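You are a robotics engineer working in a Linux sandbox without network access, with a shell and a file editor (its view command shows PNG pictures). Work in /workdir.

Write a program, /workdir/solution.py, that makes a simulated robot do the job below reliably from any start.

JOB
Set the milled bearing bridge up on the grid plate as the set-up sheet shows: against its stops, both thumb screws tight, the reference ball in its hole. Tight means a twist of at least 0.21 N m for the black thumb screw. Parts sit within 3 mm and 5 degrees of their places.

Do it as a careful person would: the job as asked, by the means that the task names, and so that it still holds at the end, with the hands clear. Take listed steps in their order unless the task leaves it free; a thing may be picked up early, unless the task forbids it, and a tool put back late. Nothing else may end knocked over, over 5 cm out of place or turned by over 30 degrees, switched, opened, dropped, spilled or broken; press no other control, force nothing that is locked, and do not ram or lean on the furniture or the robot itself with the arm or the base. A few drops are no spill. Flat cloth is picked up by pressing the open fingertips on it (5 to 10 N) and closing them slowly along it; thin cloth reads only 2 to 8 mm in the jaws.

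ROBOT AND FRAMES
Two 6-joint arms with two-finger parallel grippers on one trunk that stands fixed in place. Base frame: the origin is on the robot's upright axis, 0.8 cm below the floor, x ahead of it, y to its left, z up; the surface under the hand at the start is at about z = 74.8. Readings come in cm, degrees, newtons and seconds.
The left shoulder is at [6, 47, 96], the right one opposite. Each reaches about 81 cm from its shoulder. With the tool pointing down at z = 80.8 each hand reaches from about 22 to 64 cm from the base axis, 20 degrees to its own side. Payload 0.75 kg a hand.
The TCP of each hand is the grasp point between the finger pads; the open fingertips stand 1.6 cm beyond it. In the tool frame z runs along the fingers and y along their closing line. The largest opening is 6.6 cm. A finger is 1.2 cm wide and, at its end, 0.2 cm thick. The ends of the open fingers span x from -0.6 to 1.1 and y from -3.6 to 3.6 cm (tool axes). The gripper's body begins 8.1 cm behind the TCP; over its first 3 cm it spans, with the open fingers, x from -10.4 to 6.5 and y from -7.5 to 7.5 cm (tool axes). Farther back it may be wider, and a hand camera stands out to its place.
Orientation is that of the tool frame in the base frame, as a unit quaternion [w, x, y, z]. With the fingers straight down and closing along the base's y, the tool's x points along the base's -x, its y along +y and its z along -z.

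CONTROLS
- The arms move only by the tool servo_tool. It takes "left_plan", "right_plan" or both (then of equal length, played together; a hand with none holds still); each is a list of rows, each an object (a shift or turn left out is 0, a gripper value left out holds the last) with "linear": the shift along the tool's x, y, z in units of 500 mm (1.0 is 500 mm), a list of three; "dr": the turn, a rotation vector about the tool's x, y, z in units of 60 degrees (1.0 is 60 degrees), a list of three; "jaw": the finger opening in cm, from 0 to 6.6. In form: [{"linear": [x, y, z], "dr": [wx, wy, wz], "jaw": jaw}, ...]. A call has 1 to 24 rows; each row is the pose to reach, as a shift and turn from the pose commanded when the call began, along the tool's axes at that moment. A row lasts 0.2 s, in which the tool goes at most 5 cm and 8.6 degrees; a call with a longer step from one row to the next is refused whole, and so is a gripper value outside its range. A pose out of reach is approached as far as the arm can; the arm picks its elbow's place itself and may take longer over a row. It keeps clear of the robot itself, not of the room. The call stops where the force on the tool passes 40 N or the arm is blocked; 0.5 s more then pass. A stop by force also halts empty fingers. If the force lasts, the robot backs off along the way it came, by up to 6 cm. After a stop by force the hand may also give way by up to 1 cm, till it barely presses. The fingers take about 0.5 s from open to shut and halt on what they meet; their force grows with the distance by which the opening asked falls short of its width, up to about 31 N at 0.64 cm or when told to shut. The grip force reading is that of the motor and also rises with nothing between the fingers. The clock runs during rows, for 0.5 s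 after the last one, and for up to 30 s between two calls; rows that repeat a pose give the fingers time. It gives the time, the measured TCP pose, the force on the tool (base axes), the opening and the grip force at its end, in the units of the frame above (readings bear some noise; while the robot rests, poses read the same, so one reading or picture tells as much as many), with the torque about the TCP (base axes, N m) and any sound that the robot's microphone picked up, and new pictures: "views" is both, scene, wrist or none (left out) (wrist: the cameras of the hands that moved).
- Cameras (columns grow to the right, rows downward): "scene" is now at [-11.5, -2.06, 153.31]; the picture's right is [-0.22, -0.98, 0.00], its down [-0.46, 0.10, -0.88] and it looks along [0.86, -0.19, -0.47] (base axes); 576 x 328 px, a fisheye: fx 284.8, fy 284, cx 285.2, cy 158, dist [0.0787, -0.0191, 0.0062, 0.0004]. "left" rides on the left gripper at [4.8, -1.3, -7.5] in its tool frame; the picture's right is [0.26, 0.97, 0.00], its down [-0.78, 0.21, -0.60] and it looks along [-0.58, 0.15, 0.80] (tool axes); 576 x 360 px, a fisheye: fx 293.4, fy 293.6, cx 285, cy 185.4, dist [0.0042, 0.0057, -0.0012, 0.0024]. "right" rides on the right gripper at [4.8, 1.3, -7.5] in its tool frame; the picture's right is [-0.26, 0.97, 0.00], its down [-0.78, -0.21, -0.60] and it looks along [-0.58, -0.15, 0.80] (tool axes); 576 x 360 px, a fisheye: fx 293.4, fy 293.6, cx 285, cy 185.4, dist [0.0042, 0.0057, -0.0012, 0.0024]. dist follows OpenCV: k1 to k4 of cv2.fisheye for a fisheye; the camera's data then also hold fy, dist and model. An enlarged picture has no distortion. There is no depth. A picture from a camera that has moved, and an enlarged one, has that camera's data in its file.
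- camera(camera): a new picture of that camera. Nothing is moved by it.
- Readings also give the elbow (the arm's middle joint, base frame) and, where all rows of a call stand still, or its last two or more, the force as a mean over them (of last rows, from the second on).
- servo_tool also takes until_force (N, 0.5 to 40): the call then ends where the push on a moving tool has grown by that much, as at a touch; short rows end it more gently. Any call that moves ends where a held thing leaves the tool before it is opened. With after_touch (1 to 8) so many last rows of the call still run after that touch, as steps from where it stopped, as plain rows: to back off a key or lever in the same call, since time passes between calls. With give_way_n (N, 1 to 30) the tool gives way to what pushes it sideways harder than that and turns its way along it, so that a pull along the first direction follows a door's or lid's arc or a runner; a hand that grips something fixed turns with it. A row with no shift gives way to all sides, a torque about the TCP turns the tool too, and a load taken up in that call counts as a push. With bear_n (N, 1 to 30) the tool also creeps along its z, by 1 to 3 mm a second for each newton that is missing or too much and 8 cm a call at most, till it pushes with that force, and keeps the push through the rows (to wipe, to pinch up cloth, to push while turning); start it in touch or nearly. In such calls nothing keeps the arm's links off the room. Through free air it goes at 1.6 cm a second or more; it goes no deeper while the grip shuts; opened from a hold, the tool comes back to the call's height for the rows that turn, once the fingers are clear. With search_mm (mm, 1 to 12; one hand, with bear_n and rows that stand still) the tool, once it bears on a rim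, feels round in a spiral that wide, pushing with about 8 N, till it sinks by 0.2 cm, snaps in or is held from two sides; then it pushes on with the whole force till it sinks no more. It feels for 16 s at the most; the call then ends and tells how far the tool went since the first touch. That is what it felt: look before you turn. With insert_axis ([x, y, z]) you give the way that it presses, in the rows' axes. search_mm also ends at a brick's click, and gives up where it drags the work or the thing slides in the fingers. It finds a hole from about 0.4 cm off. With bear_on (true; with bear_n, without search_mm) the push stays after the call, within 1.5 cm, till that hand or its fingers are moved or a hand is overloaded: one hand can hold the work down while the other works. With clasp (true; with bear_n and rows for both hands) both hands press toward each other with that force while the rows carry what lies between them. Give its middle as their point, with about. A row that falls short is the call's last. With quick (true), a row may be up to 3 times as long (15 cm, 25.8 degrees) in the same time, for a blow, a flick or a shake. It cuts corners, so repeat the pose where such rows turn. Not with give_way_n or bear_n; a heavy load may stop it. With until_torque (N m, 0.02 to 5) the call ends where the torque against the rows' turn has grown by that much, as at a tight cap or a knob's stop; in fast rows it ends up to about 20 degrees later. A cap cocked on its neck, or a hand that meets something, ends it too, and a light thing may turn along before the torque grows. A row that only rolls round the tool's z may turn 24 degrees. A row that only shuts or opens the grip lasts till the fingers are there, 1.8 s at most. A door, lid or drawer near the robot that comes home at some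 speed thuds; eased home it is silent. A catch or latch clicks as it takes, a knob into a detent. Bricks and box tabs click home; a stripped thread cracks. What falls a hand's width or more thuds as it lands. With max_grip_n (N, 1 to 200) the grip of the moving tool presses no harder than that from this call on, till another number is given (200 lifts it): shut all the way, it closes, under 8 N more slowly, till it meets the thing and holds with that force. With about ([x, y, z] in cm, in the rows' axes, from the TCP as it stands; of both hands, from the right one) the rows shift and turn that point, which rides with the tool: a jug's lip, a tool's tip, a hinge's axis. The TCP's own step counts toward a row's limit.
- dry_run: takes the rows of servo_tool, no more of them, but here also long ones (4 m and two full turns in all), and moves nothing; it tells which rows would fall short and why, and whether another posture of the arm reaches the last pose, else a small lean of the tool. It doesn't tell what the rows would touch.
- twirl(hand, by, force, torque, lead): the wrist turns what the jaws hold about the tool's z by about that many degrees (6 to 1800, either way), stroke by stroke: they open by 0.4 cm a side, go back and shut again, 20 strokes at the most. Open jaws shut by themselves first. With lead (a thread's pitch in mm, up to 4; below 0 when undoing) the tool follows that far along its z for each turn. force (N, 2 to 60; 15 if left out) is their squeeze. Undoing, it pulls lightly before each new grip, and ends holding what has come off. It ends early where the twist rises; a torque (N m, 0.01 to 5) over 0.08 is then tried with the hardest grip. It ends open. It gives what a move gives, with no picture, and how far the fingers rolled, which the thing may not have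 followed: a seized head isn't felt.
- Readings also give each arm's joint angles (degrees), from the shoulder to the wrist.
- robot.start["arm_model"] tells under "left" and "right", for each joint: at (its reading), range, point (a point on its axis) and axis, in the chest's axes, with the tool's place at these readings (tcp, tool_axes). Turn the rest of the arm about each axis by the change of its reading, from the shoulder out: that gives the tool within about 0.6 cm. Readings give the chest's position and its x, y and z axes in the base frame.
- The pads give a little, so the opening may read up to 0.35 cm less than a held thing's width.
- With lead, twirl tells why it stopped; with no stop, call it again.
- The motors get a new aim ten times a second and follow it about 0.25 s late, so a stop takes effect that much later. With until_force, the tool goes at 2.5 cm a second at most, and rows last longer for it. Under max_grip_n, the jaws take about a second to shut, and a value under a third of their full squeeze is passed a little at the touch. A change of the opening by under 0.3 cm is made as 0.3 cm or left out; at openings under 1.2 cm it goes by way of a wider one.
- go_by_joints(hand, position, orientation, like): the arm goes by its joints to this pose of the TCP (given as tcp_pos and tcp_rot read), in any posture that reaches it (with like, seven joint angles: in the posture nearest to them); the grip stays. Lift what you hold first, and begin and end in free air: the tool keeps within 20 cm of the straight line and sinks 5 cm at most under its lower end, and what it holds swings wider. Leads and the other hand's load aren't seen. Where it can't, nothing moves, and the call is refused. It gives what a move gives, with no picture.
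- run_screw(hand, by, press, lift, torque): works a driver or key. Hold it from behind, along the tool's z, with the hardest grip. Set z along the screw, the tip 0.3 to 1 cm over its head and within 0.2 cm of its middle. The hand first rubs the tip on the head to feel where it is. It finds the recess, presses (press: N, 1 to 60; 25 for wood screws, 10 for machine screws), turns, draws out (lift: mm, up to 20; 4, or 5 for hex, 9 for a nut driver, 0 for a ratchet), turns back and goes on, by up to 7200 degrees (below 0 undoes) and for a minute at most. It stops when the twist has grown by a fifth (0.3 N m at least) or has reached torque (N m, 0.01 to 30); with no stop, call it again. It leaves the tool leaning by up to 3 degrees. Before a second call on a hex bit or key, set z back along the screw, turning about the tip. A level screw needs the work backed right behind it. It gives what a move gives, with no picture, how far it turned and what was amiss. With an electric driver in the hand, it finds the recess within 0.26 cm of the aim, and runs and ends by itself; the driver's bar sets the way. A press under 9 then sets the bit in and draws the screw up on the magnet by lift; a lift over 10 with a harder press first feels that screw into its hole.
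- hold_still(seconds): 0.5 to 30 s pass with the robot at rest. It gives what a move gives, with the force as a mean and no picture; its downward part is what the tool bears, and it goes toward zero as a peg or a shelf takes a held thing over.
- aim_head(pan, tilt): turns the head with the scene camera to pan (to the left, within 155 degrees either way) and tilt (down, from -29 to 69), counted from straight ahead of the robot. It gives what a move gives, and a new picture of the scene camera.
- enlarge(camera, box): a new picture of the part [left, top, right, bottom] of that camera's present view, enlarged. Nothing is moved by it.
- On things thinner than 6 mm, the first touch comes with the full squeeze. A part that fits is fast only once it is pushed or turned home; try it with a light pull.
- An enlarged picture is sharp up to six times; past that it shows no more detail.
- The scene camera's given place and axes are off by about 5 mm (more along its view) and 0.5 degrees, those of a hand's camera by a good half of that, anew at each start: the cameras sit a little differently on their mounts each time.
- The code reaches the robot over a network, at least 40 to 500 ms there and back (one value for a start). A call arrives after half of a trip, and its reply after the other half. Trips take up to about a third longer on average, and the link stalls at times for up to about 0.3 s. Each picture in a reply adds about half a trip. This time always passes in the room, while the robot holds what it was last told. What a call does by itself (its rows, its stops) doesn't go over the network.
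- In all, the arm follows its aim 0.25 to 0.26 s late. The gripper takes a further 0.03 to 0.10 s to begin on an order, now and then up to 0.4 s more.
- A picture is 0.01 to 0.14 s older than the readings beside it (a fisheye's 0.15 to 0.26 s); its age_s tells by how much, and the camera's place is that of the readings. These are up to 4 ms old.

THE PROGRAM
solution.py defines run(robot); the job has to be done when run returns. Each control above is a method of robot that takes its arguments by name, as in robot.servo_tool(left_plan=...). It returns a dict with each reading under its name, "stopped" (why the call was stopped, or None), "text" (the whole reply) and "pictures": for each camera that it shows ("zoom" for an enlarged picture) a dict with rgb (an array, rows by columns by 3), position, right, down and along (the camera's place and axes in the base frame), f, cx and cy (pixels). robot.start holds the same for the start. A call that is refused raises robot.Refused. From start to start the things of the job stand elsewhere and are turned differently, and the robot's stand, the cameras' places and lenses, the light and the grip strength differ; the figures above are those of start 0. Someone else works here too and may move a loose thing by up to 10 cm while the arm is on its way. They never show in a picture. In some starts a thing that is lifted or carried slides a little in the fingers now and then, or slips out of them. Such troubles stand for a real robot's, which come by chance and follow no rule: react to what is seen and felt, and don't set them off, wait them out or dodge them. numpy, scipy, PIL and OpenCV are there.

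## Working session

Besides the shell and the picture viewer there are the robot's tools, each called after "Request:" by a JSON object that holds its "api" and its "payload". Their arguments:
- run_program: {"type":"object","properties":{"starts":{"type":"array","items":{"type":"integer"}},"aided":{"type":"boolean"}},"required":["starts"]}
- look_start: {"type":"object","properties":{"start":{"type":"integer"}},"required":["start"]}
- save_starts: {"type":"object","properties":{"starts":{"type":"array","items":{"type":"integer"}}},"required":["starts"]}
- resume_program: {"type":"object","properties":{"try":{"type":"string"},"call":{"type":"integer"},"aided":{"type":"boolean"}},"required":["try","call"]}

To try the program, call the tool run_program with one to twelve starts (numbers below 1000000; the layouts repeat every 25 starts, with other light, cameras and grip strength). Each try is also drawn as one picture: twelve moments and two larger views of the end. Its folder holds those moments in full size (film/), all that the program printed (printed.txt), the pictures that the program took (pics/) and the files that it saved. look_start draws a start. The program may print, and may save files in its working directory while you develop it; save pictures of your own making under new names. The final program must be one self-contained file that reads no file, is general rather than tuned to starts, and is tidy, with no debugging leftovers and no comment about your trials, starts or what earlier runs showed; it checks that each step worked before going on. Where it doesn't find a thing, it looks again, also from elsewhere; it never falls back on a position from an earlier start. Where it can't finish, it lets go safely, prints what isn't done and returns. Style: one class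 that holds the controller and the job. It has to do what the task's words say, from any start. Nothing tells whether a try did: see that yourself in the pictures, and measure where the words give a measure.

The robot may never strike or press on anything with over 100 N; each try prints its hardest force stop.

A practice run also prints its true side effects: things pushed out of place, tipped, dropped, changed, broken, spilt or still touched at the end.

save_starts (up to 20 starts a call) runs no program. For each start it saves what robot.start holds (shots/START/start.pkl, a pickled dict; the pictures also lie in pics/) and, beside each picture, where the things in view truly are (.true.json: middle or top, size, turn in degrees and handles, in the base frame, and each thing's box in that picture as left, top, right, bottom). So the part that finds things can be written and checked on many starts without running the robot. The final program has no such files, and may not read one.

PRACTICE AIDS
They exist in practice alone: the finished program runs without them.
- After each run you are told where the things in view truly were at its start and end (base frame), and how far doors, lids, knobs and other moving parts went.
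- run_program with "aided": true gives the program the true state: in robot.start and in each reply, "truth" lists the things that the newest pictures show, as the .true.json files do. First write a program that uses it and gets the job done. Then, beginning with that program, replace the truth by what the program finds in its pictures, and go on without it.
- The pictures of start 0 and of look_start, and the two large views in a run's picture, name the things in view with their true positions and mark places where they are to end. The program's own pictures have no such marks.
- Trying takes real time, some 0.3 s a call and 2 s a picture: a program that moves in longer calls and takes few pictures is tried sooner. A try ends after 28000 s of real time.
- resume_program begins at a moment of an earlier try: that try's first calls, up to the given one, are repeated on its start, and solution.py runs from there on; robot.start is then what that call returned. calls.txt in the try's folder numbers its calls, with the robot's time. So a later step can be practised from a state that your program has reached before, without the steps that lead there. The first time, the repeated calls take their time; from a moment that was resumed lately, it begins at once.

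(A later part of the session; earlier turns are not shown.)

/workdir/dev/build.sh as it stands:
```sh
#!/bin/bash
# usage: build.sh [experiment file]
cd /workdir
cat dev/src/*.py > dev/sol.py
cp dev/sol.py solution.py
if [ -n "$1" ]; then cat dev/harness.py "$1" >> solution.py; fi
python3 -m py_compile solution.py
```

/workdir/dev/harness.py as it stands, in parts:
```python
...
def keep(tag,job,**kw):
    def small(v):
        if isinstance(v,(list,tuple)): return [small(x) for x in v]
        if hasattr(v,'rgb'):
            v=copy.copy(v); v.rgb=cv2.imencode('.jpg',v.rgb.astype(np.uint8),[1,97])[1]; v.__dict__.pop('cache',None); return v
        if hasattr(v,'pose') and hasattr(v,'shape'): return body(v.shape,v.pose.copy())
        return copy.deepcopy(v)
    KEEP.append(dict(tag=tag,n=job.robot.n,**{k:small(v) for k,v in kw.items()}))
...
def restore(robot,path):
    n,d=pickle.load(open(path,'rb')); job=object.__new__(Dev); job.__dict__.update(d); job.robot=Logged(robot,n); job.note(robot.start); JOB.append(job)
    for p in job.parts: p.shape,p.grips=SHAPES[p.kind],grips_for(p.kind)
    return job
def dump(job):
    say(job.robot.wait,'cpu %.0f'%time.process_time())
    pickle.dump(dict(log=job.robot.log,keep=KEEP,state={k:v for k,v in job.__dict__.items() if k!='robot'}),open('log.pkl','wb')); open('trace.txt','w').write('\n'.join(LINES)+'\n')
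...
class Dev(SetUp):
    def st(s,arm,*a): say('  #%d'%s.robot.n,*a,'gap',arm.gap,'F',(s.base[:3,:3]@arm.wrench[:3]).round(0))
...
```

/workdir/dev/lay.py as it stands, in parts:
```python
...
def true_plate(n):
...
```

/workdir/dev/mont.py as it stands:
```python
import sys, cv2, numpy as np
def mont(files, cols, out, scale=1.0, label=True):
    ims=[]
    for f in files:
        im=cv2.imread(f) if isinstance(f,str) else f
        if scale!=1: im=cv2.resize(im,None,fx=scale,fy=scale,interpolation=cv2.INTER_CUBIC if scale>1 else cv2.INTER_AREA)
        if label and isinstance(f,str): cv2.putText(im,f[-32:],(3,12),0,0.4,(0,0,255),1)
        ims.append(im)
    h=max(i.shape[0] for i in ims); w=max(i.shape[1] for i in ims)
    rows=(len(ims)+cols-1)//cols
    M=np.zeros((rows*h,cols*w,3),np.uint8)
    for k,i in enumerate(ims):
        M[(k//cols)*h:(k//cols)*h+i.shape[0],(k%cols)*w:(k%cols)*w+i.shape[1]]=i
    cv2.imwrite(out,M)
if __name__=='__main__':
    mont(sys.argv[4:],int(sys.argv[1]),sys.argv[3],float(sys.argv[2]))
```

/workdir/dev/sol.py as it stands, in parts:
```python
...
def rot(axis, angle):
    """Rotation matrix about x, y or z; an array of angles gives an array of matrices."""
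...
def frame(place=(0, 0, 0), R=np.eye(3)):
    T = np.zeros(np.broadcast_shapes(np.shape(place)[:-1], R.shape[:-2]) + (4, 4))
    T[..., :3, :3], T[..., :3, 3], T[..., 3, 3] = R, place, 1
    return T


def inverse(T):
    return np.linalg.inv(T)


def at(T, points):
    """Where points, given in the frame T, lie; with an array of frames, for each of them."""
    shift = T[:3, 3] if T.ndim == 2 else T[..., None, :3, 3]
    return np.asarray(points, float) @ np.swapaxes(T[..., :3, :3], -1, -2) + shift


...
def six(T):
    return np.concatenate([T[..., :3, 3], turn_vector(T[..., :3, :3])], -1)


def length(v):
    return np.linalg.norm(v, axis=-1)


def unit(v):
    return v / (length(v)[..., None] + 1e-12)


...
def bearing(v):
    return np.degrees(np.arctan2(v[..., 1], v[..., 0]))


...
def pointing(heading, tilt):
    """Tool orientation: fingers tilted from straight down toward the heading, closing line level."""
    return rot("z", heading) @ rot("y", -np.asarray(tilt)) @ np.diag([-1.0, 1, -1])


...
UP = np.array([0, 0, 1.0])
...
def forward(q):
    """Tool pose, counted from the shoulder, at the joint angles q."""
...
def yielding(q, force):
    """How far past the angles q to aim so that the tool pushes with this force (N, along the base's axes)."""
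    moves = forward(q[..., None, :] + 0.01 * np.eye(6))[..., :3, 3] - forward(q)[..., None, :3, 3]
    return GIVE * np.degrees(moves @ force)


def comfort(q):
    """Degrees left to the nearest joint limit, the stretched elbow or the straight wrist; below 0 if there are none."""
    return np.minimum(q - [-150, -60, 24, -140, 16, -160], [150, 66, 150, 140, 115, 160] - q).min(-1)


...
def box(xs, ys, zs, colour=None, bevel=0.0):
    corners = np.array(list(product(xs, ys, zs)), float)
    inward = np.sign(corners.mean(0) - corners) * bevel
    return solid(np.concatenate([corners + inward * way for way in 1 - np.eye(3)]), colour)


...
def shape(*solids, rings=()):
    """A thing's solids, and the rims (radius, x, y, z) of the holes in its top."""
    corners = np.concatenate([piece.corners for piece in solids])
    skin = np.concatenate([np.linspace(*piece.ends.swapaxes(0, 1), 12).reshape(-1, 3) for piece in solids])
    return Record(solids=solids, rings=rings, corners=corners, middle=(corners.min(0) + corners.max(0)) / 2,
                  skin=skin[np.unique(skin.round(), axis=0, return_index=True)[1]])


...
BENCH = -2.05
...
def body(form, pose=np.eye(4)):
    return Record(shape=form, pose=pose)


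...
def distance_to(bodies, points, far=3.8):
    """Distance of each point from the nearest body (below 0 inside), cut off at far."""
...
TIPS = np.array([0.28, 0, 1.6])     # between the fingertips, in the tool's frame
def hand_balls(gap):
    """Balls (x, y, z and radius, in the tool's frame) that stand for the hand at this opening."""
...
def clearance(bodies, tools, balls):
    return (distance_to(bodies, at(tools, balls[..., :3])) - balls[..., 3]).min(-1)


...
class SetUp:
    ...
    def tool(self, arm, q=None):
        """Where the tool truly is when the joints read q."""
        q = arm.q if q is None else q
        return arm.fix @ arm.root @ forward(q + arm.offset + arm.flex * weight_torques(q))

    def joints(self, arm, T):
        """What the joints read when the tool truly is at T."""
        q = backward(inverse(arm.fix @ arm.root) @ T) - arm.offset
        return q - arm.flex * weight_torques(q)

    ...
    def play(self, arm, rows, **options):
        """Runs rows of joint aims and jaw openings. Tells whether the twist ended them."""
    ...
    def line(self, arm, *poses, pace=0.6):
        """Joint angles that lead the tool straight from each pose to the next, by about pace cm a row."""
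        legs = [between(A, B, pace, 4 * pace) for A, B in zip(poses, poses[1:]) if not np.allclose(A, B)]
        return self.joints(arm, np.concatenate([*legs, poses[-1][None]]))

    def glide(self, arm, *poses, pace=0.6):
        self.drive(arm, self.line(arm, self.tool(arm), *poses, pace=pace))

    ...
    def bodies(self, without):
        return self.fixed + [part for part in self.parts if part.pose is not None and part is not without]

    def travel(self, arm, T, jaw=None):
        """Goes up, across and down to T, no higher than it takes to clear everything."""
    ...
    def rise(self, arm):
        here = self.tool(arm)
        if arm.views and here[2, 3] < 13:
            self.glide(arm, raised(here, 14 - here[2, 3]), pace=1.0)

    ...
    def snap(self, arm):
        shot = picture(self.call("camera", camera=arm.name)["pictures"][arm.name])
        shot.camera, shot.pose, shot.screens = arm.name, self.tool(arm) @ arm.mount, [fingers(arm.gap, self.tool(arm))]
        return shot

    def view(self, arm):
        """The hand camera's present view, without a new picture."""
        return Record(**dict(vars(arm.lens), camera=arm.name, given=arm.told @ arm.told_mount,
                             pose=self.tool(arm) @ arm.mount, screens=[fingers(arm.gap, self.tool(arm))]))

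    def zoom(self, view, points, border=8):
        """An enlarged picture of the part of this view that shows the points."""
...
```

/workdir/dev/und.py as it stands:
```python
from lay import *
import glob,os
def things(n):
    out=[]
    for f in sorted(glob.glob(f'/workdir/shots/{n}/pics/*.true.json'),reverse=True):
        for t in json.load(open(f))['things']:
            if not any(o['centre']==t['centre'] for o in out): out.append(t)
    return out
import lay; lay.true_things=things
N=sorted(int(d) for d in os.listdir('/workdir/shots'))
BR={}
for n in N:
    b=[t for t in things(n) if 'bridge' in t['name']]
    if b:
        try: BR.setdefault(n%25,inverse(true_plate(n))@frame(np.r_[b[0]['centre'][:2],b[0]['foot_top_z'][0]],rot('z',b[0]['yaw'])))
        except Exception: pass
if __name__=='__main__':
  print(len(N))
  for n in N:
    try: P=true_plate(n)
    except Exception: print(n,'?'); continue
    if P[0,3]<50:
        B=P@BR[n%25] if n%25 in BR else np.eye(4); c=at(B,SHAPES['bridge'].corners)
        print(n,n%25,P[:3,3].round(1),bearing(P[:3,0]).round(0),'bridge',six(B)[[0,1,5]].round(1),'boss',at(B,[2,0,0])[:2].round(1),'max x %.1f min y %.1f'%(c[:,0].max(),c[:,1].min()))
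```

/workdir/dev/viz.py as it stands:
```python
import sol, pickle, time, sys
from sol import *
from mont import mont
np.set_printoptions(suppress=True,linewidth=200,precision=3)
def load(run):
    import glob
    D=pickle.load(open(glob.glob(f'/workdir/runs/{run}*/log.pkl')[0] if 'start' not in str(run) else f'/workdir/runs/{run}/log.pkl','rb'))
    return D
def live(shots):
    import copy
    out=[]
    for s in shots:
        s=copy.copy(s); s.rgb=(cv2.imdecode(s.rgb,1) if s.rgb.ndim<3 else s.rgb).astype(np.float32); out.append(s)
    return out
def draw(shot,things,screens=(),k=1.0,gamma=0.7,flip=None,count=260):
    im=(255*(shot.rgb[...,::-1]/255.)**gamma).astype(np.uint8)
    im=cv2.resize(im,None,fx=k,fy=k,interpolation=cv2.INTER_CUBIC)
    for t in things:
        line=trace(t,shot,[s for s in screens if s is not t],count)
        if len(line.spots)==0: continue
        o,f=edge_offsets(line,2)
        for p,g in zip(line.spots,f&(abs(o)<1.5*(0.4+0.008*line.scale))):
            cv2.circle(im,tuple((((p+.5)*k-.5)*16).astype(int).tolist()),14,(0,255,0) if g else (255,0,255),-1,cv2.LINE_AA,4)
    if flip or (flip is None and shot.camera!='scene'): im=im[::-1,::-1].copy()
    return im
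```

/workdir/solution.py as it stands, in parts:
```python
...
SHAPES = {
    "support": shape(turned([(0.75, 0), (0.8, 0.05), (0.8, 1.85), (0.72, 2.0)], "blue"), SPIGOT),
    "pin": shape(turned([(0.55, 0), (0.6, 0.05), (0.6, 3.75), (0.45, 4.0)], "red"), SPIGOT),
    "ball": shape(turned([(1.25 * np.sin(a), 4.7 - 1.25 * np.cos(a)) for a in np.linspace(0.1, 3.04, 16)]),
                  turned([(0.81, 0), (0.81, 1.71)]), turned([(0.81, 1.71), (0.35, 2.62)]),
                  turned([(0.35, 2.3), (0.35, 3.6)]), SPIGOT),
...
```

View /tmp/m.png

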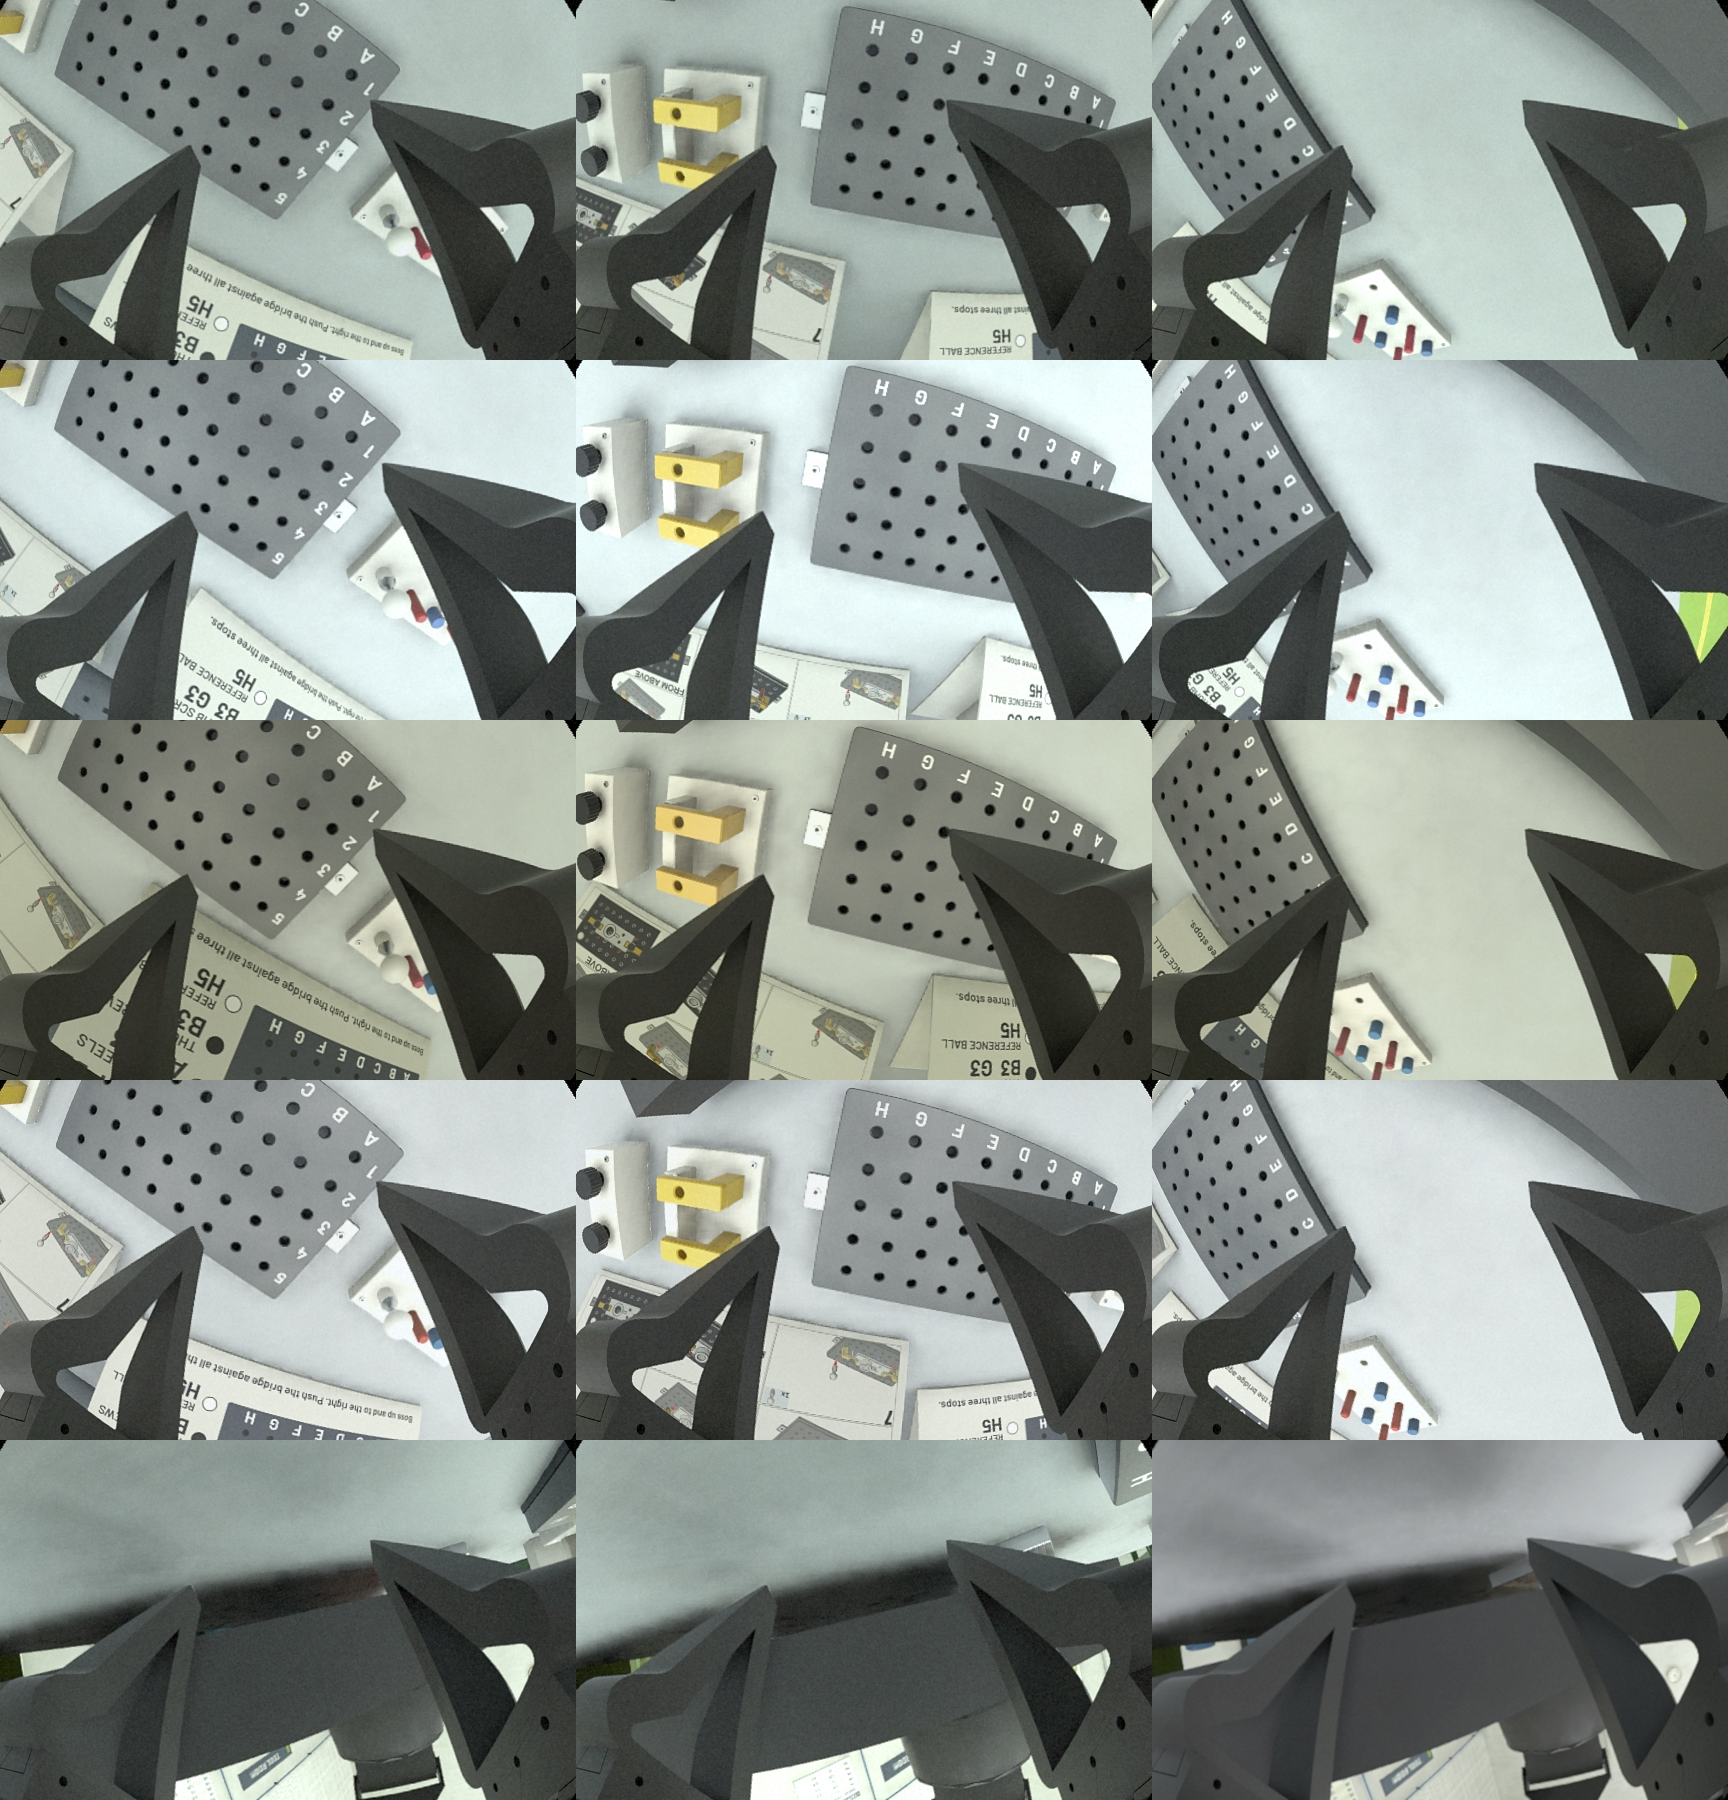

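```bash
cd /workdir/dev && cat > deck.py <<'E'
from viz import *
import re
L=[]
for s in (5,41,574,502):
    for Ts,t in pickle.load(open(f'../runs/037_start{s}/dry.pkl','rb')):
        m=re.search(r"\(row (\d+): the arm would meet the robot's body; short by ([\d.]+)",t)
        if m and int(m[1])>2:
            k=int(m[1])-1; d=unit(Ts[2][:3,3]-Ts[1][:3,3]); L.append(frame(-d*float(m[2]))@Ts[k])
L=np.array(L); print(len(L))
B=hand_balls(0)
def f(x): return clearance([body(shape(box((-40,x[0]),(-x[1],x[1]),(x[2],x[3]))))],L,B)
r=least_squares(f,[17.9,60.6,77.6,83],diff_step=1e-3,loss='soft_l1',f_scale=.1); print(r.x,r.fun.std(),np.sort(r.fun)[[0,1,2,5,10,-10,-5,-3,-2,-1]])
print(r.fun[:62].round(2))
E
python3 deck.py
```

```text
246
[17.872 60.597 76.943 82.944] 0.1277955220097539 [-0.254 -0.254 -0.218 -0.174 -0.154  0.238  0.295  0.55   0.65   0.65 ]
[ 0.1   0.1   0.07  0.07  0.19  0.05  0.04  0.04  0.12  0.08  0.04  0.04 -0.04 -0.14 -0.09 -0.09 -0.06 -0.02 -0.06 -0.06 -0.05 -0.12  0.04  0.04  0.02 -0.15 -0.06 -0.06  0.55  0.25  0.07  0.07  0.19
  0.05  0.14  0.14  0.12  0.08  0.04  0.04 -0.04 -0.14 -0.09 -0.09 -0.06 -0.02 -0.06 -0.06 -0.05 -0.12  0.04  0.04  0.02 -0.15 -0.06 -0.06  0.05  0.02  0.02  0.08 -0.08 -0.08]
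```

```bash
cd /workdir/dev && python3 - <<'E'
from und import *
for n,b in ((5,(12.1,-53.7,-132)),(41,(13.7,-54.6,-110)),(574,(13.8,-50.1,-127)),(502,(8.2,-55.9,-94))):
    P=true_plate(n); B=inverse(P)@frame([b[0],b[1],P[2,3]+BENCH],rot('z',b[2])); 
    k,d=pickle.load(open(f'../runs/037_start{n}/cp_p.pkl','rb')); a=d['arms'][1]
    print(n,six(B).round(2),six(P).round(1),six(inverse(d['base'])).round(1),six(frame(a.shoulder)@inverse(a.root)).round(1),a.offset.round(1))
E
cat ed.py; grep -n "def " src/70_job.py src/60_see.py | cut -c1-70
```

```text
5 [ 25.4  -16.73  -2.05   0.     0.    -6.53] [  40.5  -42.7   76.4   -0.    -0.  -125.5] [  40.2  -41.4   76.5   -0.    -0.  -125. ] [  41.   -42.5   76.     0.     0.1 -124.7] [ 0.4  0.3 -0.4  0.5 -0.9  0.6]
41 [ 25.95 -13.82  -2.05   0.     0.    13.72] [  39.6  -40.7   76.4   -0.    -0.  -123.7] [  39.7  -39.4   76.3   -0.    -0.  -123.5] [  39.8  -40.8   76.3    0.     0.2 -123.2] [ 0.5 -0.2  0.  -0.6 -0.3 -1.3]
574 [ 21.96 -15.45  -2.05   0.     0.    -0.55] [  39.3  -41.6   76.1   -0.    -0.  -126.5] [  38.7  -41.2   75.3   -0.    -0.  -126.3] [  38.9  -41.    76.1   -0.    -0.  -126.2] [-0.6 -0.1  0.4  3.6  0.3 -5.1]
502 [ 28.01 -15.8   -2.05   0.     0.    33.46] [  37.8  -43.3   76.1   -0.    -0.  -127.5] [  38.   -42.6   76.8   -0.    -0.  -127.2] [  38.8  -43.2   76.1    0.     0.1 -127.1] [ 0.4 -0.1  0.2 -0.8 -3.5 -0.5]
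def sub(f,a,b,n=1):
    p='/workdir/dev/src/'+f+'.py' if '/' not in f else '/workdir/'+f; s=open(p).read(); assert s.count(a)==n,(f,s.count(a),a[:70]); open(p,'w').write(s.replace(a,b))
def cut(f,a,z,b):
    "replace from a up to (not including) z"
    p='/workdir/dev/src/'+f+'.py' if '/' not in f else '/workdir/'+f; s=open(p).read(); assert s.count(a)==1,(f,s.count(a),a[:70]); i=s.index(a); j=len(s) if z is None else s.index(z,i+1); open(p,'w').write(s[:i]+b+s[j:])
src/70_job.py:4:    def rate(self, arm, part, tools, balls):
src/70_job.py:13:    def bench_places(self, part):
src/70_job.py:19:    def spare_holes(self, part):
src/70_job.py:30:    def route(self, part):
src/70_job.py:36:        def rated(pose, arms, grips):
src/70_job.py:65:    def pinch(self, part):
src/70_job.py:82:    def stance(self, arm, part, pose, grip, balls):
src/70_job.py:89:    def stroke(self, part):
src/70_job.py:104:    def straddle(self, arm, part, grip):
src/70_job.py:114:    def take(self, arm, part, grip):
src/70_job.py:133:    def release(self, arm, pose):
src/70_job.py:140:    def carry(self, arm, part, place, offset):
src/70_job.py:158:    def enter(self, arm, T):
src/70_job.py:164:        def depth():
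src/70_job.py:177:    def put(self, arm, part, place):
src/70_job.py:201:    def lay_down(self, arm):
src/70_job.py:213:    def lay_against_stops(self, arm, part):
src/70_job.py:222:    def clamp_of(self, screw):
src/70_job.py:226:    def lead_through(self, arm, T, clamp):
src/70_job.py:237:    def tighten(self, part):
src/70_job.py:247:        def arc(heading, jaw, push=0):
src/70_job.py:276:    def recover(self):
src/70_job.py:289:    def in_place(self, part):
src/70_job.py:297:    def advance(self, spare):
src/70_job.py:326:    def step(self, kind, goal):
src/70_job.py:349:    def prepare(self):
src/70_job.py:363:    def withdraw(self):
src/70_job.py:371:    def run(self):
src/70_job.py:390:def run(robot):
src/60_see.py:4:    def snap(self, arm):
src/60_see.py:9:    def view(self, arm):
src/60_see.py:14:    def zoom(self, view, points, border=8):
src/60_see.py:26:    def turn_head(self, pan, tilt):
src/60_see.py:31:    def find_plate(self):
src/60_see.py:53:    def vantage(self, arm, point, swerve, tilt, roll,
src/60_see.py:64:    def calibrate(self, arm):
src/60_see.py:72:        def misfit(x):
src/60_see.py:79:    def learn_arm(self, arm):
src/60_see.py:98:    def hands(self):
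src/60_see.py:101:    def check_grid(self, arm):
src/60_see.py:111:    def vacant(self, part, pose):
src/60_see.py:116:    def look_at(self, arm, part, pose, doubt, pivot,
src/60_see.py:129:    def spot(self, arm, part, doubt):
src/60_see.py:136:    def spot_in_hand(self, arm, part):
src/60_see.py:144:    def hover(self, point, distance, tilts):
src/60_see.py:153:    def overview(self, points):
src/60_see.py:159:    def survey(self, near):
src/60_see.py:161:        def places(us, vs):
src/60_see.py:171:    def candidates(self, shot, part, count):
src/60_see.py:189:        def wanted(places, ground):
src/60_see.py:193:        def apart(A, B):
src/60_see.py:208:    def confirm(self, part, shot):
src/60_see.py:223:    def find(self, parts):
src/60_see.py:239:    def review(self, parts):
```

```bash
cd /workdir && cat > dev/tow.py <<'E'
DECK = shape(box((-40, 17.9), (-60.6, 60.6), (76.9, 83)))
TRUE={5:(25.4,-16.73,-6.53),41:(25.95,-13.82,13.72),574:(21.96,-15.45,-.55),502:(28.01,-15.8,33.46)}
def haul(self, arm, part, verbose=say):
    deck = [body(DECK, arm.root @ frame(-arm.shoulder))]
    corners = at(part.pose, list(product((-6.35, 6.35), (-2.4, 2.4), (1.2,))))
    start = corners[distance_to(deck, corners + 4 * UP, 20).argmax()]
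    ways = start + rot("z", np.arange(0, 360, 10))[:, None, :, 0] * np.linspace(0, 18, 7)[:, None]
    room = distance_to([self.fixed[0], *self.fixed[2:]], ways, 5).min(1)
    turns = np.array([pointing(heading, tilt) for heading, tilt in product(range(0, 360, 10), range(-55, -10, 5))])
    out=[]
    for way,free in zip(ways,room):
        away=distance_to(deck, way[-1] + 4 * UP, 10)
        if free<2.5 or away<5: continue
        tools = frame(way, turns[:, None]) @ frame([0.22, 0, -1.6])
        q = self.joints(arm, tools)
        ease = comfort(q).min(1)
        gap = clearance([body(DECK)], frame(arm.shoulder) @ forward(q), hand_balls(0)).min(1)
        clear = clearance(self.bodies(part) + self.fences[:1], tools, hand_balls(0)).min(1)
        merit=np.minimum(ease/20,0)*10+np.minimum(ease/20,.5)+3*np.minimum(gap,.8)+3*np.minimum(clear,.7)+free/3+away/5
        k=merit.argmax(); out.append((merit[k],tools[k],free,away,ease[k],gap[k],clear[k],k//9*10+bearing(inverse(self.base)[:3,0]),-55+k%9*5,at(inverse(deck[0].pose),way[[0,-1]]).ravel()))
    out.sort(key=lambda e:-e[0])
    for o in out[:3]: verbose(np.round(o[0],2),np.round(o[2:-1],2),o[-1].round(1))
    return out[0][1]
E
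cd dev && python3 - <<'E'
from viz import *
say=print
exec(open('tow.py').read())
for n in TRUE:
    k,d=pickle.load(open(f'../runs/037_start{n}/cp_p.pkl','rb')); job=object.__new__(SetUp); job.__dict__.update(d); arm=job.arms[1]
    p=job.parts[6]; p.pose=frame([*TRUE[n][:2],BENCH],rot('z',TRUE[n][2])); print(n); t=time.time(); T=haul(job,arm,p); print(job.joints(arm,T[[0,-1]]).round(0),time.time()-t)
E
```

```text
5
6.3 [  4.    10.     8.22   0.15   1.2   -5.04 -35.  ] [ 18.8 -50.7  75.1  29.  -35.9  75.2]
6.23 [  5.     8.     8.22   0.15   1.2   -5.04 -35.  ] [ 18.8 -50.7  75.1  26.3 -34.3  75.2]
5.63 [  5.     5.     8.22   0.15   1.2   -5.04 -35.  ] [ 18.8 -50.7  75.1  23.4 -33.3  75.2]
[[-11.  21. 142.  -5.  53.  -3.]
 [ 16.  31. 117.  12.  67.  11.]] 1.3145766258239746
41
8.37 [   5.     10.     13.45    0.7     1.2  -123.49  -45.  ] [ 14.1 -61.7  75.4   4.3 -76.7  75.4]
8.37 [   5.     10.     13.45    0.7     1.2  -123.49  -45.  ] [ 14.1 -61.7  75.4   7.  -78.2  75.3]
8.37 [   5.     10.     13.45    0.7     1.2  -123.49  -45.  ] [ 14.1 -61.7  75.4  -0.3 -72.4  75.4]
[[ -91.   28.  137.   27.   59.   11.]
 [-104.   42.   98.   15.   83.   14.]] 2.282604694366455
574
8.29 [  4.    10.     9.15   1.2    1.2    3.66 -35.  ] [ 19.2 -45.9  75.2  29.8 -31.4  75.2]
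8.09 [  4.     9.     9.15   1.2    1.2    3.66 -35.  ] [ 19.2 -45.9  75.2  27.1 -29.8  75.2]
7.49 [  4.     6.     9.15   1.2    1.2    3.66 -35.  ] [ 19.2 -45.9  75.2  24.2 -28.7  75.2]
[[  5.  22. 141.  -3.  52.   5.]
 [ 25.  35. 109.   9.  69.  18.]] 0.932647705078125
502
7.67 [   5.     10.     16.34    0.47    1.2  -127.2   -45.  ] [  6.5 -62.2  75.2  -4.4 -76.5  75.2]
7.67 [   5.     10.     16.34    0.47    1.2  -127.2   -45.  ] [  6.5 -62.2  75.2  -1.8 -78.2  75.2]
7.67 [   5.     10.     16.34    0.47    1.2  -127.2   -45.  ] [  6.5 -62.2  75.2   1.1 -79.4  75.2]
[[-108.   29.  134.   16.   65.    7.]
 [-116.   46.   91.    9.   90.    9.]] 3.0384135246276855
```

```bash
cd /workdir && cat dev/tow.py > dev/e14.py && cat >> dev/e14.py <<'E'
def which(robot,run,name,starts):
    for n in starts:
        k,d=pickle.load(open(f'/workdir/runs/{run}_start{n}/cp_{name}.pkl','rb'))
        if length(d['arms'][1].told[:3,3]-robot.start['right_tcp_pos'])<.08 and abs([e['r']['time_s'] for e in pickle.load(open(f'/workdir/runs/{run}_start{n}/log.pkl','rb'))['log'] if e['n']==k][0]-robot.start['time_s'])<.3: return n,restore(robot,f'/workdir/runs/{run}_start{n}/cp_{name}.pkl')
def run(robot):
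    n,job=which(robot,'037','p',TRUE); arm=job.arms[1]; p=job.parts[6]; p.pose=frame([*TRUE[n][:2],BENCH],rot('z',TRUE[n][2]))
    def truth(): return [(x['centre'],x['yaw']) for x in job.robot.last['truth'] if 'bridge' in x['name']]
    try:
        D=arm.root@frame(-arm.shoulder)
        for x,y,h in ((23,-38,0),(23,-52,0),(14,-67,-90),(2,-67,-90)):
            T=D@frame([x,y,0],pointing(h,-45)); T[2,3]=7
            say(x,y,job.joints(arm,T),clearance(job.bodies(None)+job.fences,T,hand_balls(0)))
            job.travel(arm,T,0); s=job.snap(arm); z=job.zoom(job.view(arm),at(p.pose,p.shape.skin)); keep('peek',job,shots=[s,z],pose=p.pose)
        tools=haul(job,arm,p); out=-unit(tools[0][:3,2]*[1,1,0])
        job.travel(arm,frame(2.5*out+2*UP)@tools[0],0)
        s=job.snap(arm); z=job.zoom(job.view(arm),[at(tools[0],TIPS)],80); keep('close',job,shots=[s,z],pose=p.pose); print(truth())
        job.glide(arm,frame(0.5*out+0.8*UP)@tools[0],tools[0],pace=.4); job.st(arm,'down',job.tool(arm)[:3,3]-tools[0][:3,3])
        s=job.snap(arm); keep('touch',job,shots=[s],pose=p.pose)
        for A,B in zip(tools[::2],tools[2::2]):
            path=job.line(arm,A,B,pace=.5)
            aims=job.aims(arm,path)[1:]+yielding(path,-8*UP)
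            job.play(arm,[(a,0) for a in [aims[0],*aims]]); job.st(arm,'drag',job.tool(arm)[:3,3]-B[:3,3])
            s=job.snap(arm); keep('drag',job,shots=[s],pose=p.pose); print(truth(),arm.wrench[:3])
        job.rise(arm); s=job.snap(arm); keep('end',job,shots=[s],pose=p.pose)
    except Exception: print(traceback.format_exc()[-600:])
    dump(job)
E
bash dev/build.sh dev/e14.py
```

```text
(no output)
```

Request:
{"api": "resume_program", "payload": {"try": "037_start574", "call": 45, "aided": true}}

```text
start 574: the program ran to its end; ended at 172 s after 27 calls; force stops 0; side effects: none; picture: runs/038_start574/film.png
truly, at the start (base frame, cm): red stop pin middle [54.2, -15.7, 77.3], turned -126.0 degrees; reference ball middle [53.0, -25.3, 78.3], turned -126.0 degrees; yellow clamp middle [25.5, -60.8, 77.4], turned -126.0 degrees; yellow clamp middle [29.8, -64.0, 77.4], turned -126.0 degrees; black thumb screw middle [18.7, -69.9, 78.2], turned -126.0 degrees; black thumb screw middle [23.1, -73.1, 78.2], turned -126.0 degrees; leaflet middle [45.5, -76.6, 87.3], turned -139.0 degrees
truly, at the end (base frame, cm): blue support middle [56.7, -12.4, 76.3], turned -126.0 degrees; red stop pin middle [54.2, -15.7, 77.3], turned -126.0 degrees; red stop pin middle [60.5, -15.2, 77.3], turned -126.0 degrees; blue support middle [58.0, -18.6, 76.3], turned -126.0 degrees; reference ball middle [53.0, -25.3, 78.3], turned -126.0 degrees; milled bearing bridge middle [24.5, -36.9, 75.6], turned -121.0 degrees; yellow clamp middle [25.5, -60.8, 77.4], turned -126.0 degrees; yellow clamp middle [29.8, -64.0, 77.4], turned -126.0 degrees; black thumb screw middle [18.7, -69.9, 78.2], turned -126.0 degrees; black thumb screw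 middle [23.1, -73.1, 78.2], turned -126.0 degrees; set-up sheet middle [68.5, -35.2, 87.3], turned -122.0 degrees
[([13.9, -50.1, 75.6], -127.0)]
[([17.3, -46.1, 75.6], -122.0)] [-3.5 -4.7 11.8]
[([20.9, -41.5, 75.6], -122.0)] [-5.9 -4.  10.6]
[([24.5, -36.9, 75.6], -121.0)] [-0.6 -3.5 12.8]
```

Request:
{"api": "resume_program", "payload": {"try": "037_start5", "call": 39, "aided": true}}

```text
start 5: the program ran to its end; ended at 140 s after 27 calls; force stops 0; side effects: none; picture: runs/039_start5/film.png
truly, at the start (base frame, cm): blue support middle [57.2, -13.1, 76.6], turned -125.0 degrees; red stop pin middle [54.8, -16.6, 77.5], turned -125.0 degrees; blue support middle [52.4, -20.0, 76.6], turned -125.0 degrees; red stop pin middle [61.1, -15.9, 77.5], turned -125.0 degrees; blue support middle [58.7, -19.3, 76.6], turned -125.0 degrees; red stop pin middle [56.3, -22.8, 77.5], turned -125.0 degrees; reference ball middle [53.9, -26.2, 78.5], turned -125.0 degrees; yellow clamp middle [27.0, -62.1, 77.7], turned -125.0 degrees; black thumb screw middle [20.4, -71.4, 78.5], turned -125.0 degrees; black thumb screw middle [24.8, -74.5, 78.5], turned -125.0 degrees; leaflet middle [42.6, -81.5, 87.6], turned -128.0 degrees
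truly, at the end (base frame, cm): blue support middle [57.2, -13.1, 76.6], turned -125.0 degrees; red stop pin middle [54.8, -16.6, 77.5], turned -125.0 degrees; blue support middle [52.4, -20.0, 76.6], turned -125.0 degrees; blue support middle [58.7, -19.3, 76.6], turned -125.0 degrees; red stop pin middle [56.3, -22.8, 77.5], turned -125.0 degrees; reference ball middle [53.9, -26.2, 78.5], turned -125.0 degrees; milled bearing bridge middle [12.1, -53.7, 75.9], turned -132.0 degrees; yellow clamp middle [27.0, -62.1, 77.7], turned -125.0 degrees; yellow clamp middle [31.4, -65.3, 77.7], turned -125.0 degrees; black thumb screw middle [20.4, -71.4, 78.5], turned -125.0 degrees; black thumb screw middle [24.8, -74.5, 78.5], turned -125.0 degrees
[([12.1, -53.7, 75.9], -132.0)]
[([12.1, -53.7, 75.9], -132.0)] [-2.2  0.7 -1.2]
[([12.1, -53.7, 75.9], -132.0)] [-4.4 -1.2 -0.8]
[([12.1, -53.7, 75.9], -132.0)] [ 0.9 -0.7 -1.2]
```

Request:
{"api": "resume_program", "payload": {"try": "037_start41", "call": 45, "aided": true}}

```text
start 41: the program ran to its end; ended at 164 s after 27 calls; force stops 0; side effects: none; picture: runs/040_start41/film.png
truly, at the start (base frame, cm): blue support middle [55.5, -10.6, 76.6], turned -124.0 degrees; red stop pin middle [53.2, -14.1, 77.6], turned -124.0 degrees; blue support middle [50.9, -17.6, 76.6], turned -124.0 degrees; red stop pin middle [59.5, -13.3, 77.6], turned -124.0 degrees; blue support middle [57.2, -16.8, 76.6], turned -124.0 degrees; red stop pin middle [54.8, -20.3, 77.6], turned -124.0 degrees; reference ball middle [52.5, -23.8, 78.6], turned -124.0 degrees; yellow clamp middle [26.7, -60.5, 77.7], turned -124.0 degrees; black thumb screw middle [20.5, -69.9, 78.5], turned -124.0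 degrees; black thumb screw middle [24.9, -72.9, 78.5], turned -124.0 degrees
truly, at the end (base frame, cm): reference ball middle [52.5, -23.8, 78.6], turned -124.0 degrees; milled bearing bridge middle [13.7, -54.6, 75.9], turned -110.0 degrees; yellow clamp middle [26.7, -60.5, 77.7], turned -124.0 degrees; yellow clamp middle [31.2, -63.5, 77.7], turned -124.0 degrees; black thumb screw middle [20.5, -69.9, 78.5], turned -124.0 degrees; black thumb screw middle [24.9, -72.9, 78.5], turned -124.0 degrees; tape measure middle [34.1, -106.7, 77.7], turned -84.0 degrees
[([13.7, -54.6, 75.9], -110.0)]
[([13.7, -54.6, 75.9], -110.0)] [ 0.4  2.5 -0.3]
[([13.7, -54.6, 75.9], -110.0)] [ 0.3  2.5 -1.6]
[([13.7, -54.6, 75.9], -110.0)] [-0.3 -0.5 -1.1]
```

Request:
{"api": "resume_program", "payload": {"try": "037_start502", "call": 39, "aided": true}}

```text
start 502: the program ran to its end; ended at 141 s after 26 calls; force stops 0; side effects: none; picture: runs/041_start502/film.png
truly, at the start (base frame, cm): blue support middle [55.6, -14.3, 76.3], turned -127.0 degrees; red stop pin middle [53.1, -17.6, 77.3], turned -127.0 degrees; reference ball middle [51.8, -27.2, 78.3], turned -127.0 degrees; yellow clamp middle [23.6, -62.2, 77.4], turned -127.0 degrees; yellow clamp middle [27.9, -65.5, 77.4], turned -127.0 degrees; black thumb screw middle [16.8, -71.2, 78.2], turned -127.0 degrees; black thumb screw middle [21.0, -74.5, 78.2], turned -127.0 degrees; leaflet middle [42.9, -76.0, 87.3], turned -126.0 degrees
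truly, at the end (base frame, cm): reference ball middle [51.8, -27.2, 78.3], turned -127.0 degrees; milled bearing bridge middle [5.1, -60.0, 75.7], turned -95.0 degrees; yellow clamp middle [23.6, -62.2, 77.4], turned -127.0 degrees; yellow clamp middle [27.9, -65.5, 77.4], turned -127.0 degrees; black thumb screw middle [16.8, -71.2, 78.2], turned -127.0 degrees; black thumb screw middle [21.0, -74.5, 78.2], turned -127.0 degrees
[([8.2, -55.9, 75.7], -94.0)]
[([5.1, -60.0, 75.7], -95.0)] [ 3.9  6.6 12.1]
[([5.1, -60.0, 75.7], -95.0)] [-0.7 -0.4  0.3]
[([5.1, -60.0, 75.7], -95.0)] [0.9 1.5 0.2]
```

```bash
cd /workdir && cp dev/final_031.py solution.py; for r in 038_start574 039_start5 040_start41 041_start502; do echo == $r; grep -v "^{" runs/$r/trace.txt | cut -c1-140 | tail -5; done; cd dev; python3 - <<'E'
from viz import *
ims=[]
for r in ('038_start574','039_start5','040_start41','041_start502'):
    K=load(r)['keep']
    for tag,i in (('close',1),('touch',0),('drag',0)):
        k=[k for k in K if k['tag']==tag][0]; s=live(k['shots'])[i]
        im=draw(s,[body(SHAPES['bridge'],k['pose'])],flip=False,k=1 if i else 2.4)
        if not i: im=im[0:480,400:1000]
        ims.append(cv2.resize(im,(int(im.shape[1]*400/im.shape[0]),400)))
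cv2.imwrite('/tmp/m.png',np.vstack([np.hstack(ims[3*k:3*k+3]) for k in range(4)]))
E
```

```text
== 038_start574
7.49 [  4.     6.     9.15   1.2    1.2    3.66 -35.  ] [ 19.2 -45.9  75.2  24.2 -28.7  75.2]
  #63 down [-0.01  0.12  0.06] gap 0.0 F [1. 0. 3.]
  #65 drag [ 0.55 -0.05 -0.02] gap 0.0 F [ 6. -0. 12.]
  #67 drag [ 0.56  0.01 -0.04] gap 0.0 F [ 7. -2. 11.]
  #69 drag [ 0.63  0.07 -0.07] gap 0.0 F [ 3.  2. 13.]
== 039_start5
5.63 [  5.     5.     8.22   0.15   1.2   -5.04 -35.  ] [ 18.8 -50.7  75.1  23.4 -33.3  75.2]
  #57 down [-0.17  0.21  0.17] gap 0.0 F [-5.  8. 14.]
  #59 drag [ 0.06  0.06 -0.33] gap 0.0 F [ 1. -2. -1.]
  #61 drag [ 0.14  0.02 -0.41] gap 0.0 F [ 4. -3. -1.]
  #63 drag [ 0.21  0.02 -0.41] gap 0.0 F [ 0.  1. -1.]
== 040_start41
8.37 [   5.     10.     13.45    0.7     1.2  -123.49  -45.  ] [ 14.1 -61.7  75.4  -0.3 -72.4  75.4]
  #63 down [0.27 0.12 0.07] gap 0.0 F [7. 2. 2.]
  #65 drag [ 0.01 -0.23 -0.45] gap 0.0 F [-2. -1. -0.]
  #67 drag [-0.08 -0.23 -0.6 ] gap 0.0 F [-2. -1. -2.]
  #69 drag [-0.1  -0.18 -0.75] gap 0.0 F [ 1.  0. -1.]
== 041_start502
7.67 [   5.     10.     16.34    0.47    1.2  -127.2   -45.  ] [  6.5 -62.2  75.2   1.1 -79.4  75.2]
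  #56 down [0.23 0.05 0.04] gap 0.0 F [ 5.  1. -0.]
  #58 drag [-0.56 -0.02 -0.07] gap 0.0 F [-8. -1. 12.]
  #60 drag [-0.02 -0.1  -0.51] gap 0.0 F [ 1. -0.  0.]
  #62 drag [-0.15 -0.12 -0.63] gap 0.0 F [-2. -0.  0.]
```

View /tmp/m.png

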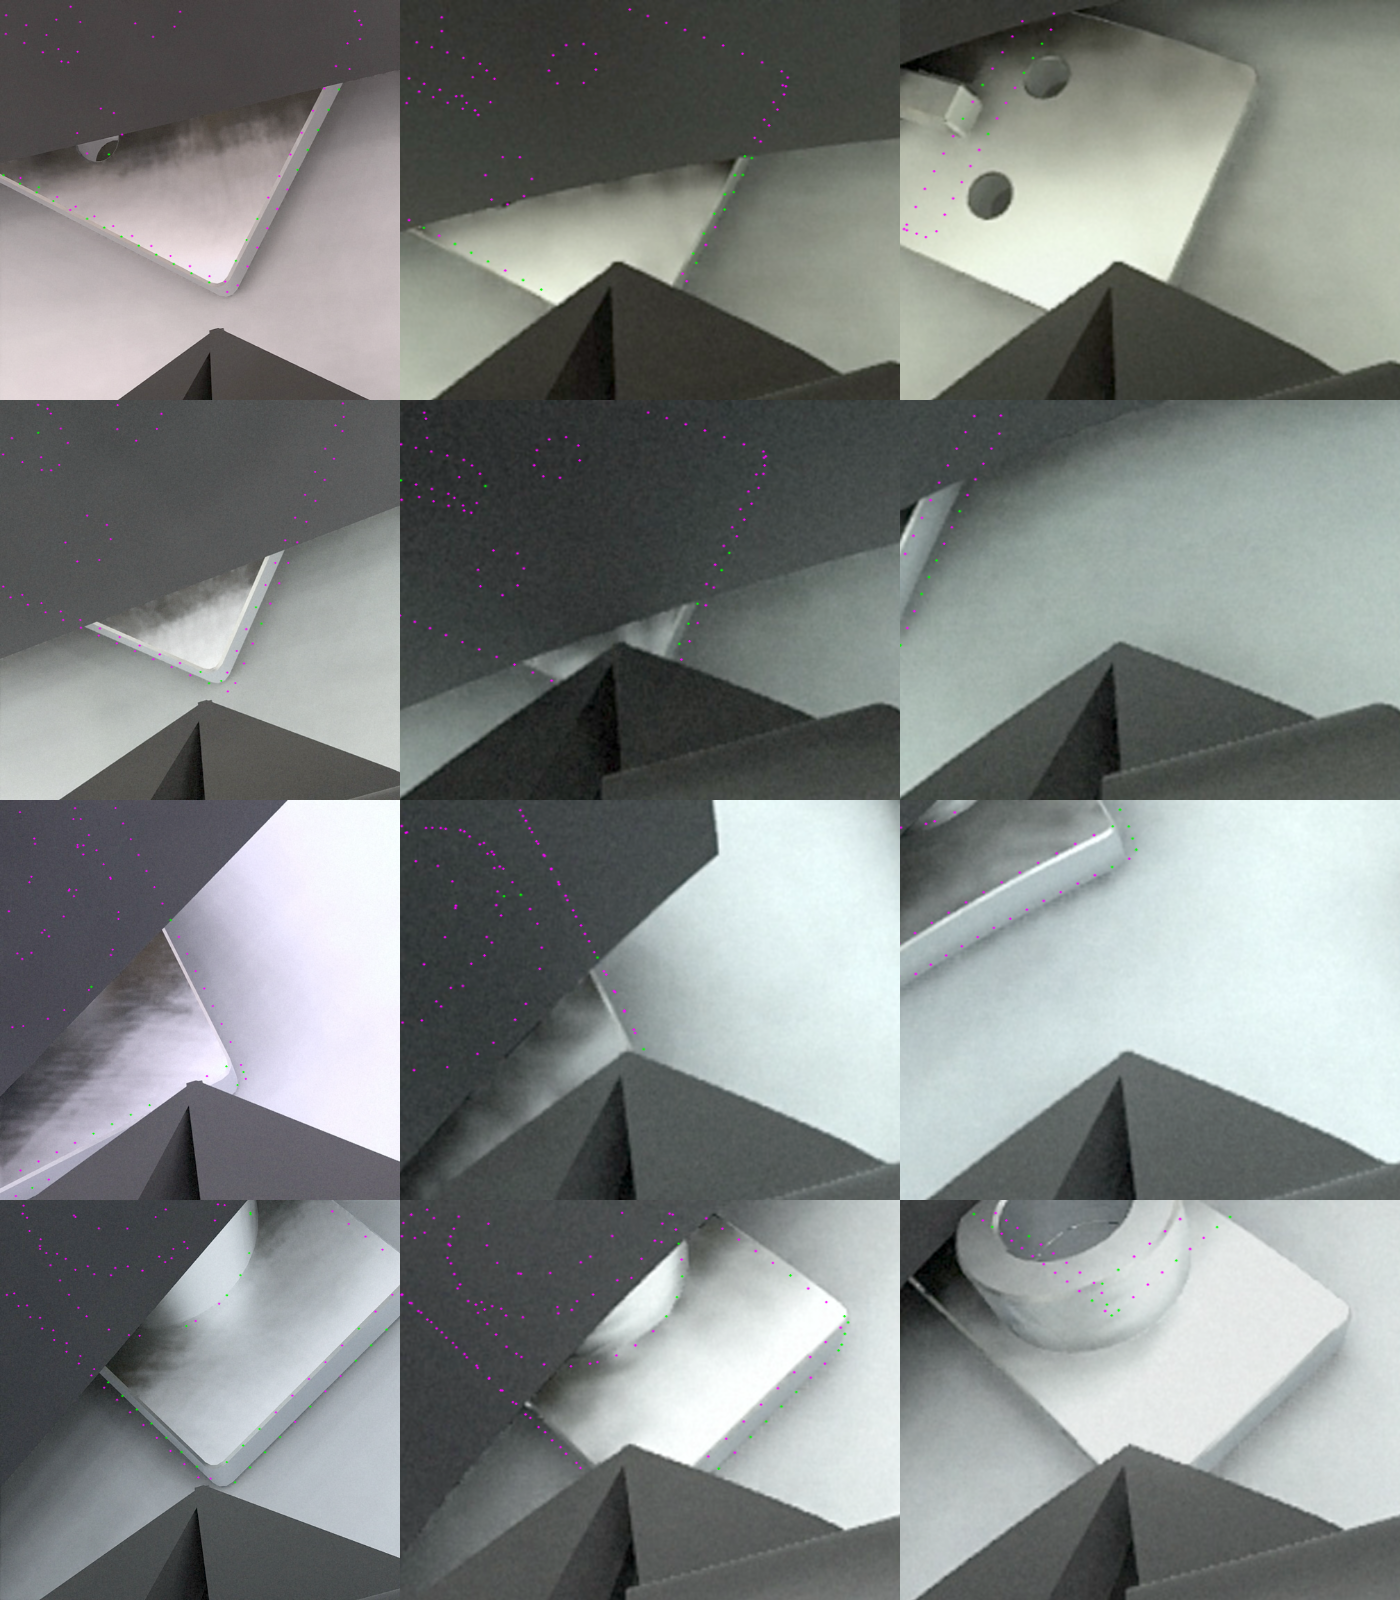

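```bash
cd /workdir/dev; head -4 ../runs/039_start5/trace.txt; head -4 ../runs/041_start502/trace.txt; python3 - <<'E'
from viz import *
ims=[]
DECK = shape(box((-40, 17.9), (-60.6, 60.6), (76.9, 83)))
for r in ('038_start574','039_start5','040_start41','041_start502'):
    D=load(r); a=D['state']['arms'][1]; deck=body(DECK,a.root@frame(-a.shoulder))
    for k in D['keep'][:4]:
        s=live(k['shots'])[0]
        ims.append(draw(s,[deck],flip=False,k=.8,count=600))
cv2.imwrite('/tmp/m.png',np.vstack([np.hstack(ims[4*k:4*k+4]) for k in range(4)]))
E
```

```text
23 -38 [ 15.46  19.32 127.02  10.95  78.71   8.34] 1.4
23 -52 [ -9.81  18.44 128.82  -7.25  78.36  -5.78] 1.4
14 -67 [-77.27  22.71 120.54   8.91  82.02   7.33] 1.4
2 -67 [-97.06  21.9  122.13  -5.21  81.72  -4.54] 1.4
23 -38 [ 15.57  19.93 126.3   12.35  81.14   9.45] 1.4
23 -52 [ -9.69  18.98 128.19  -5.85  80.8   -4.62] 1.4
14 -67 [-77.27  23.13 120.09  10.23  84.38   8.37] 1.4
2 -67 [-97.11  22.31 121.69  -3.94  84.08  -3.48] 1.4
```

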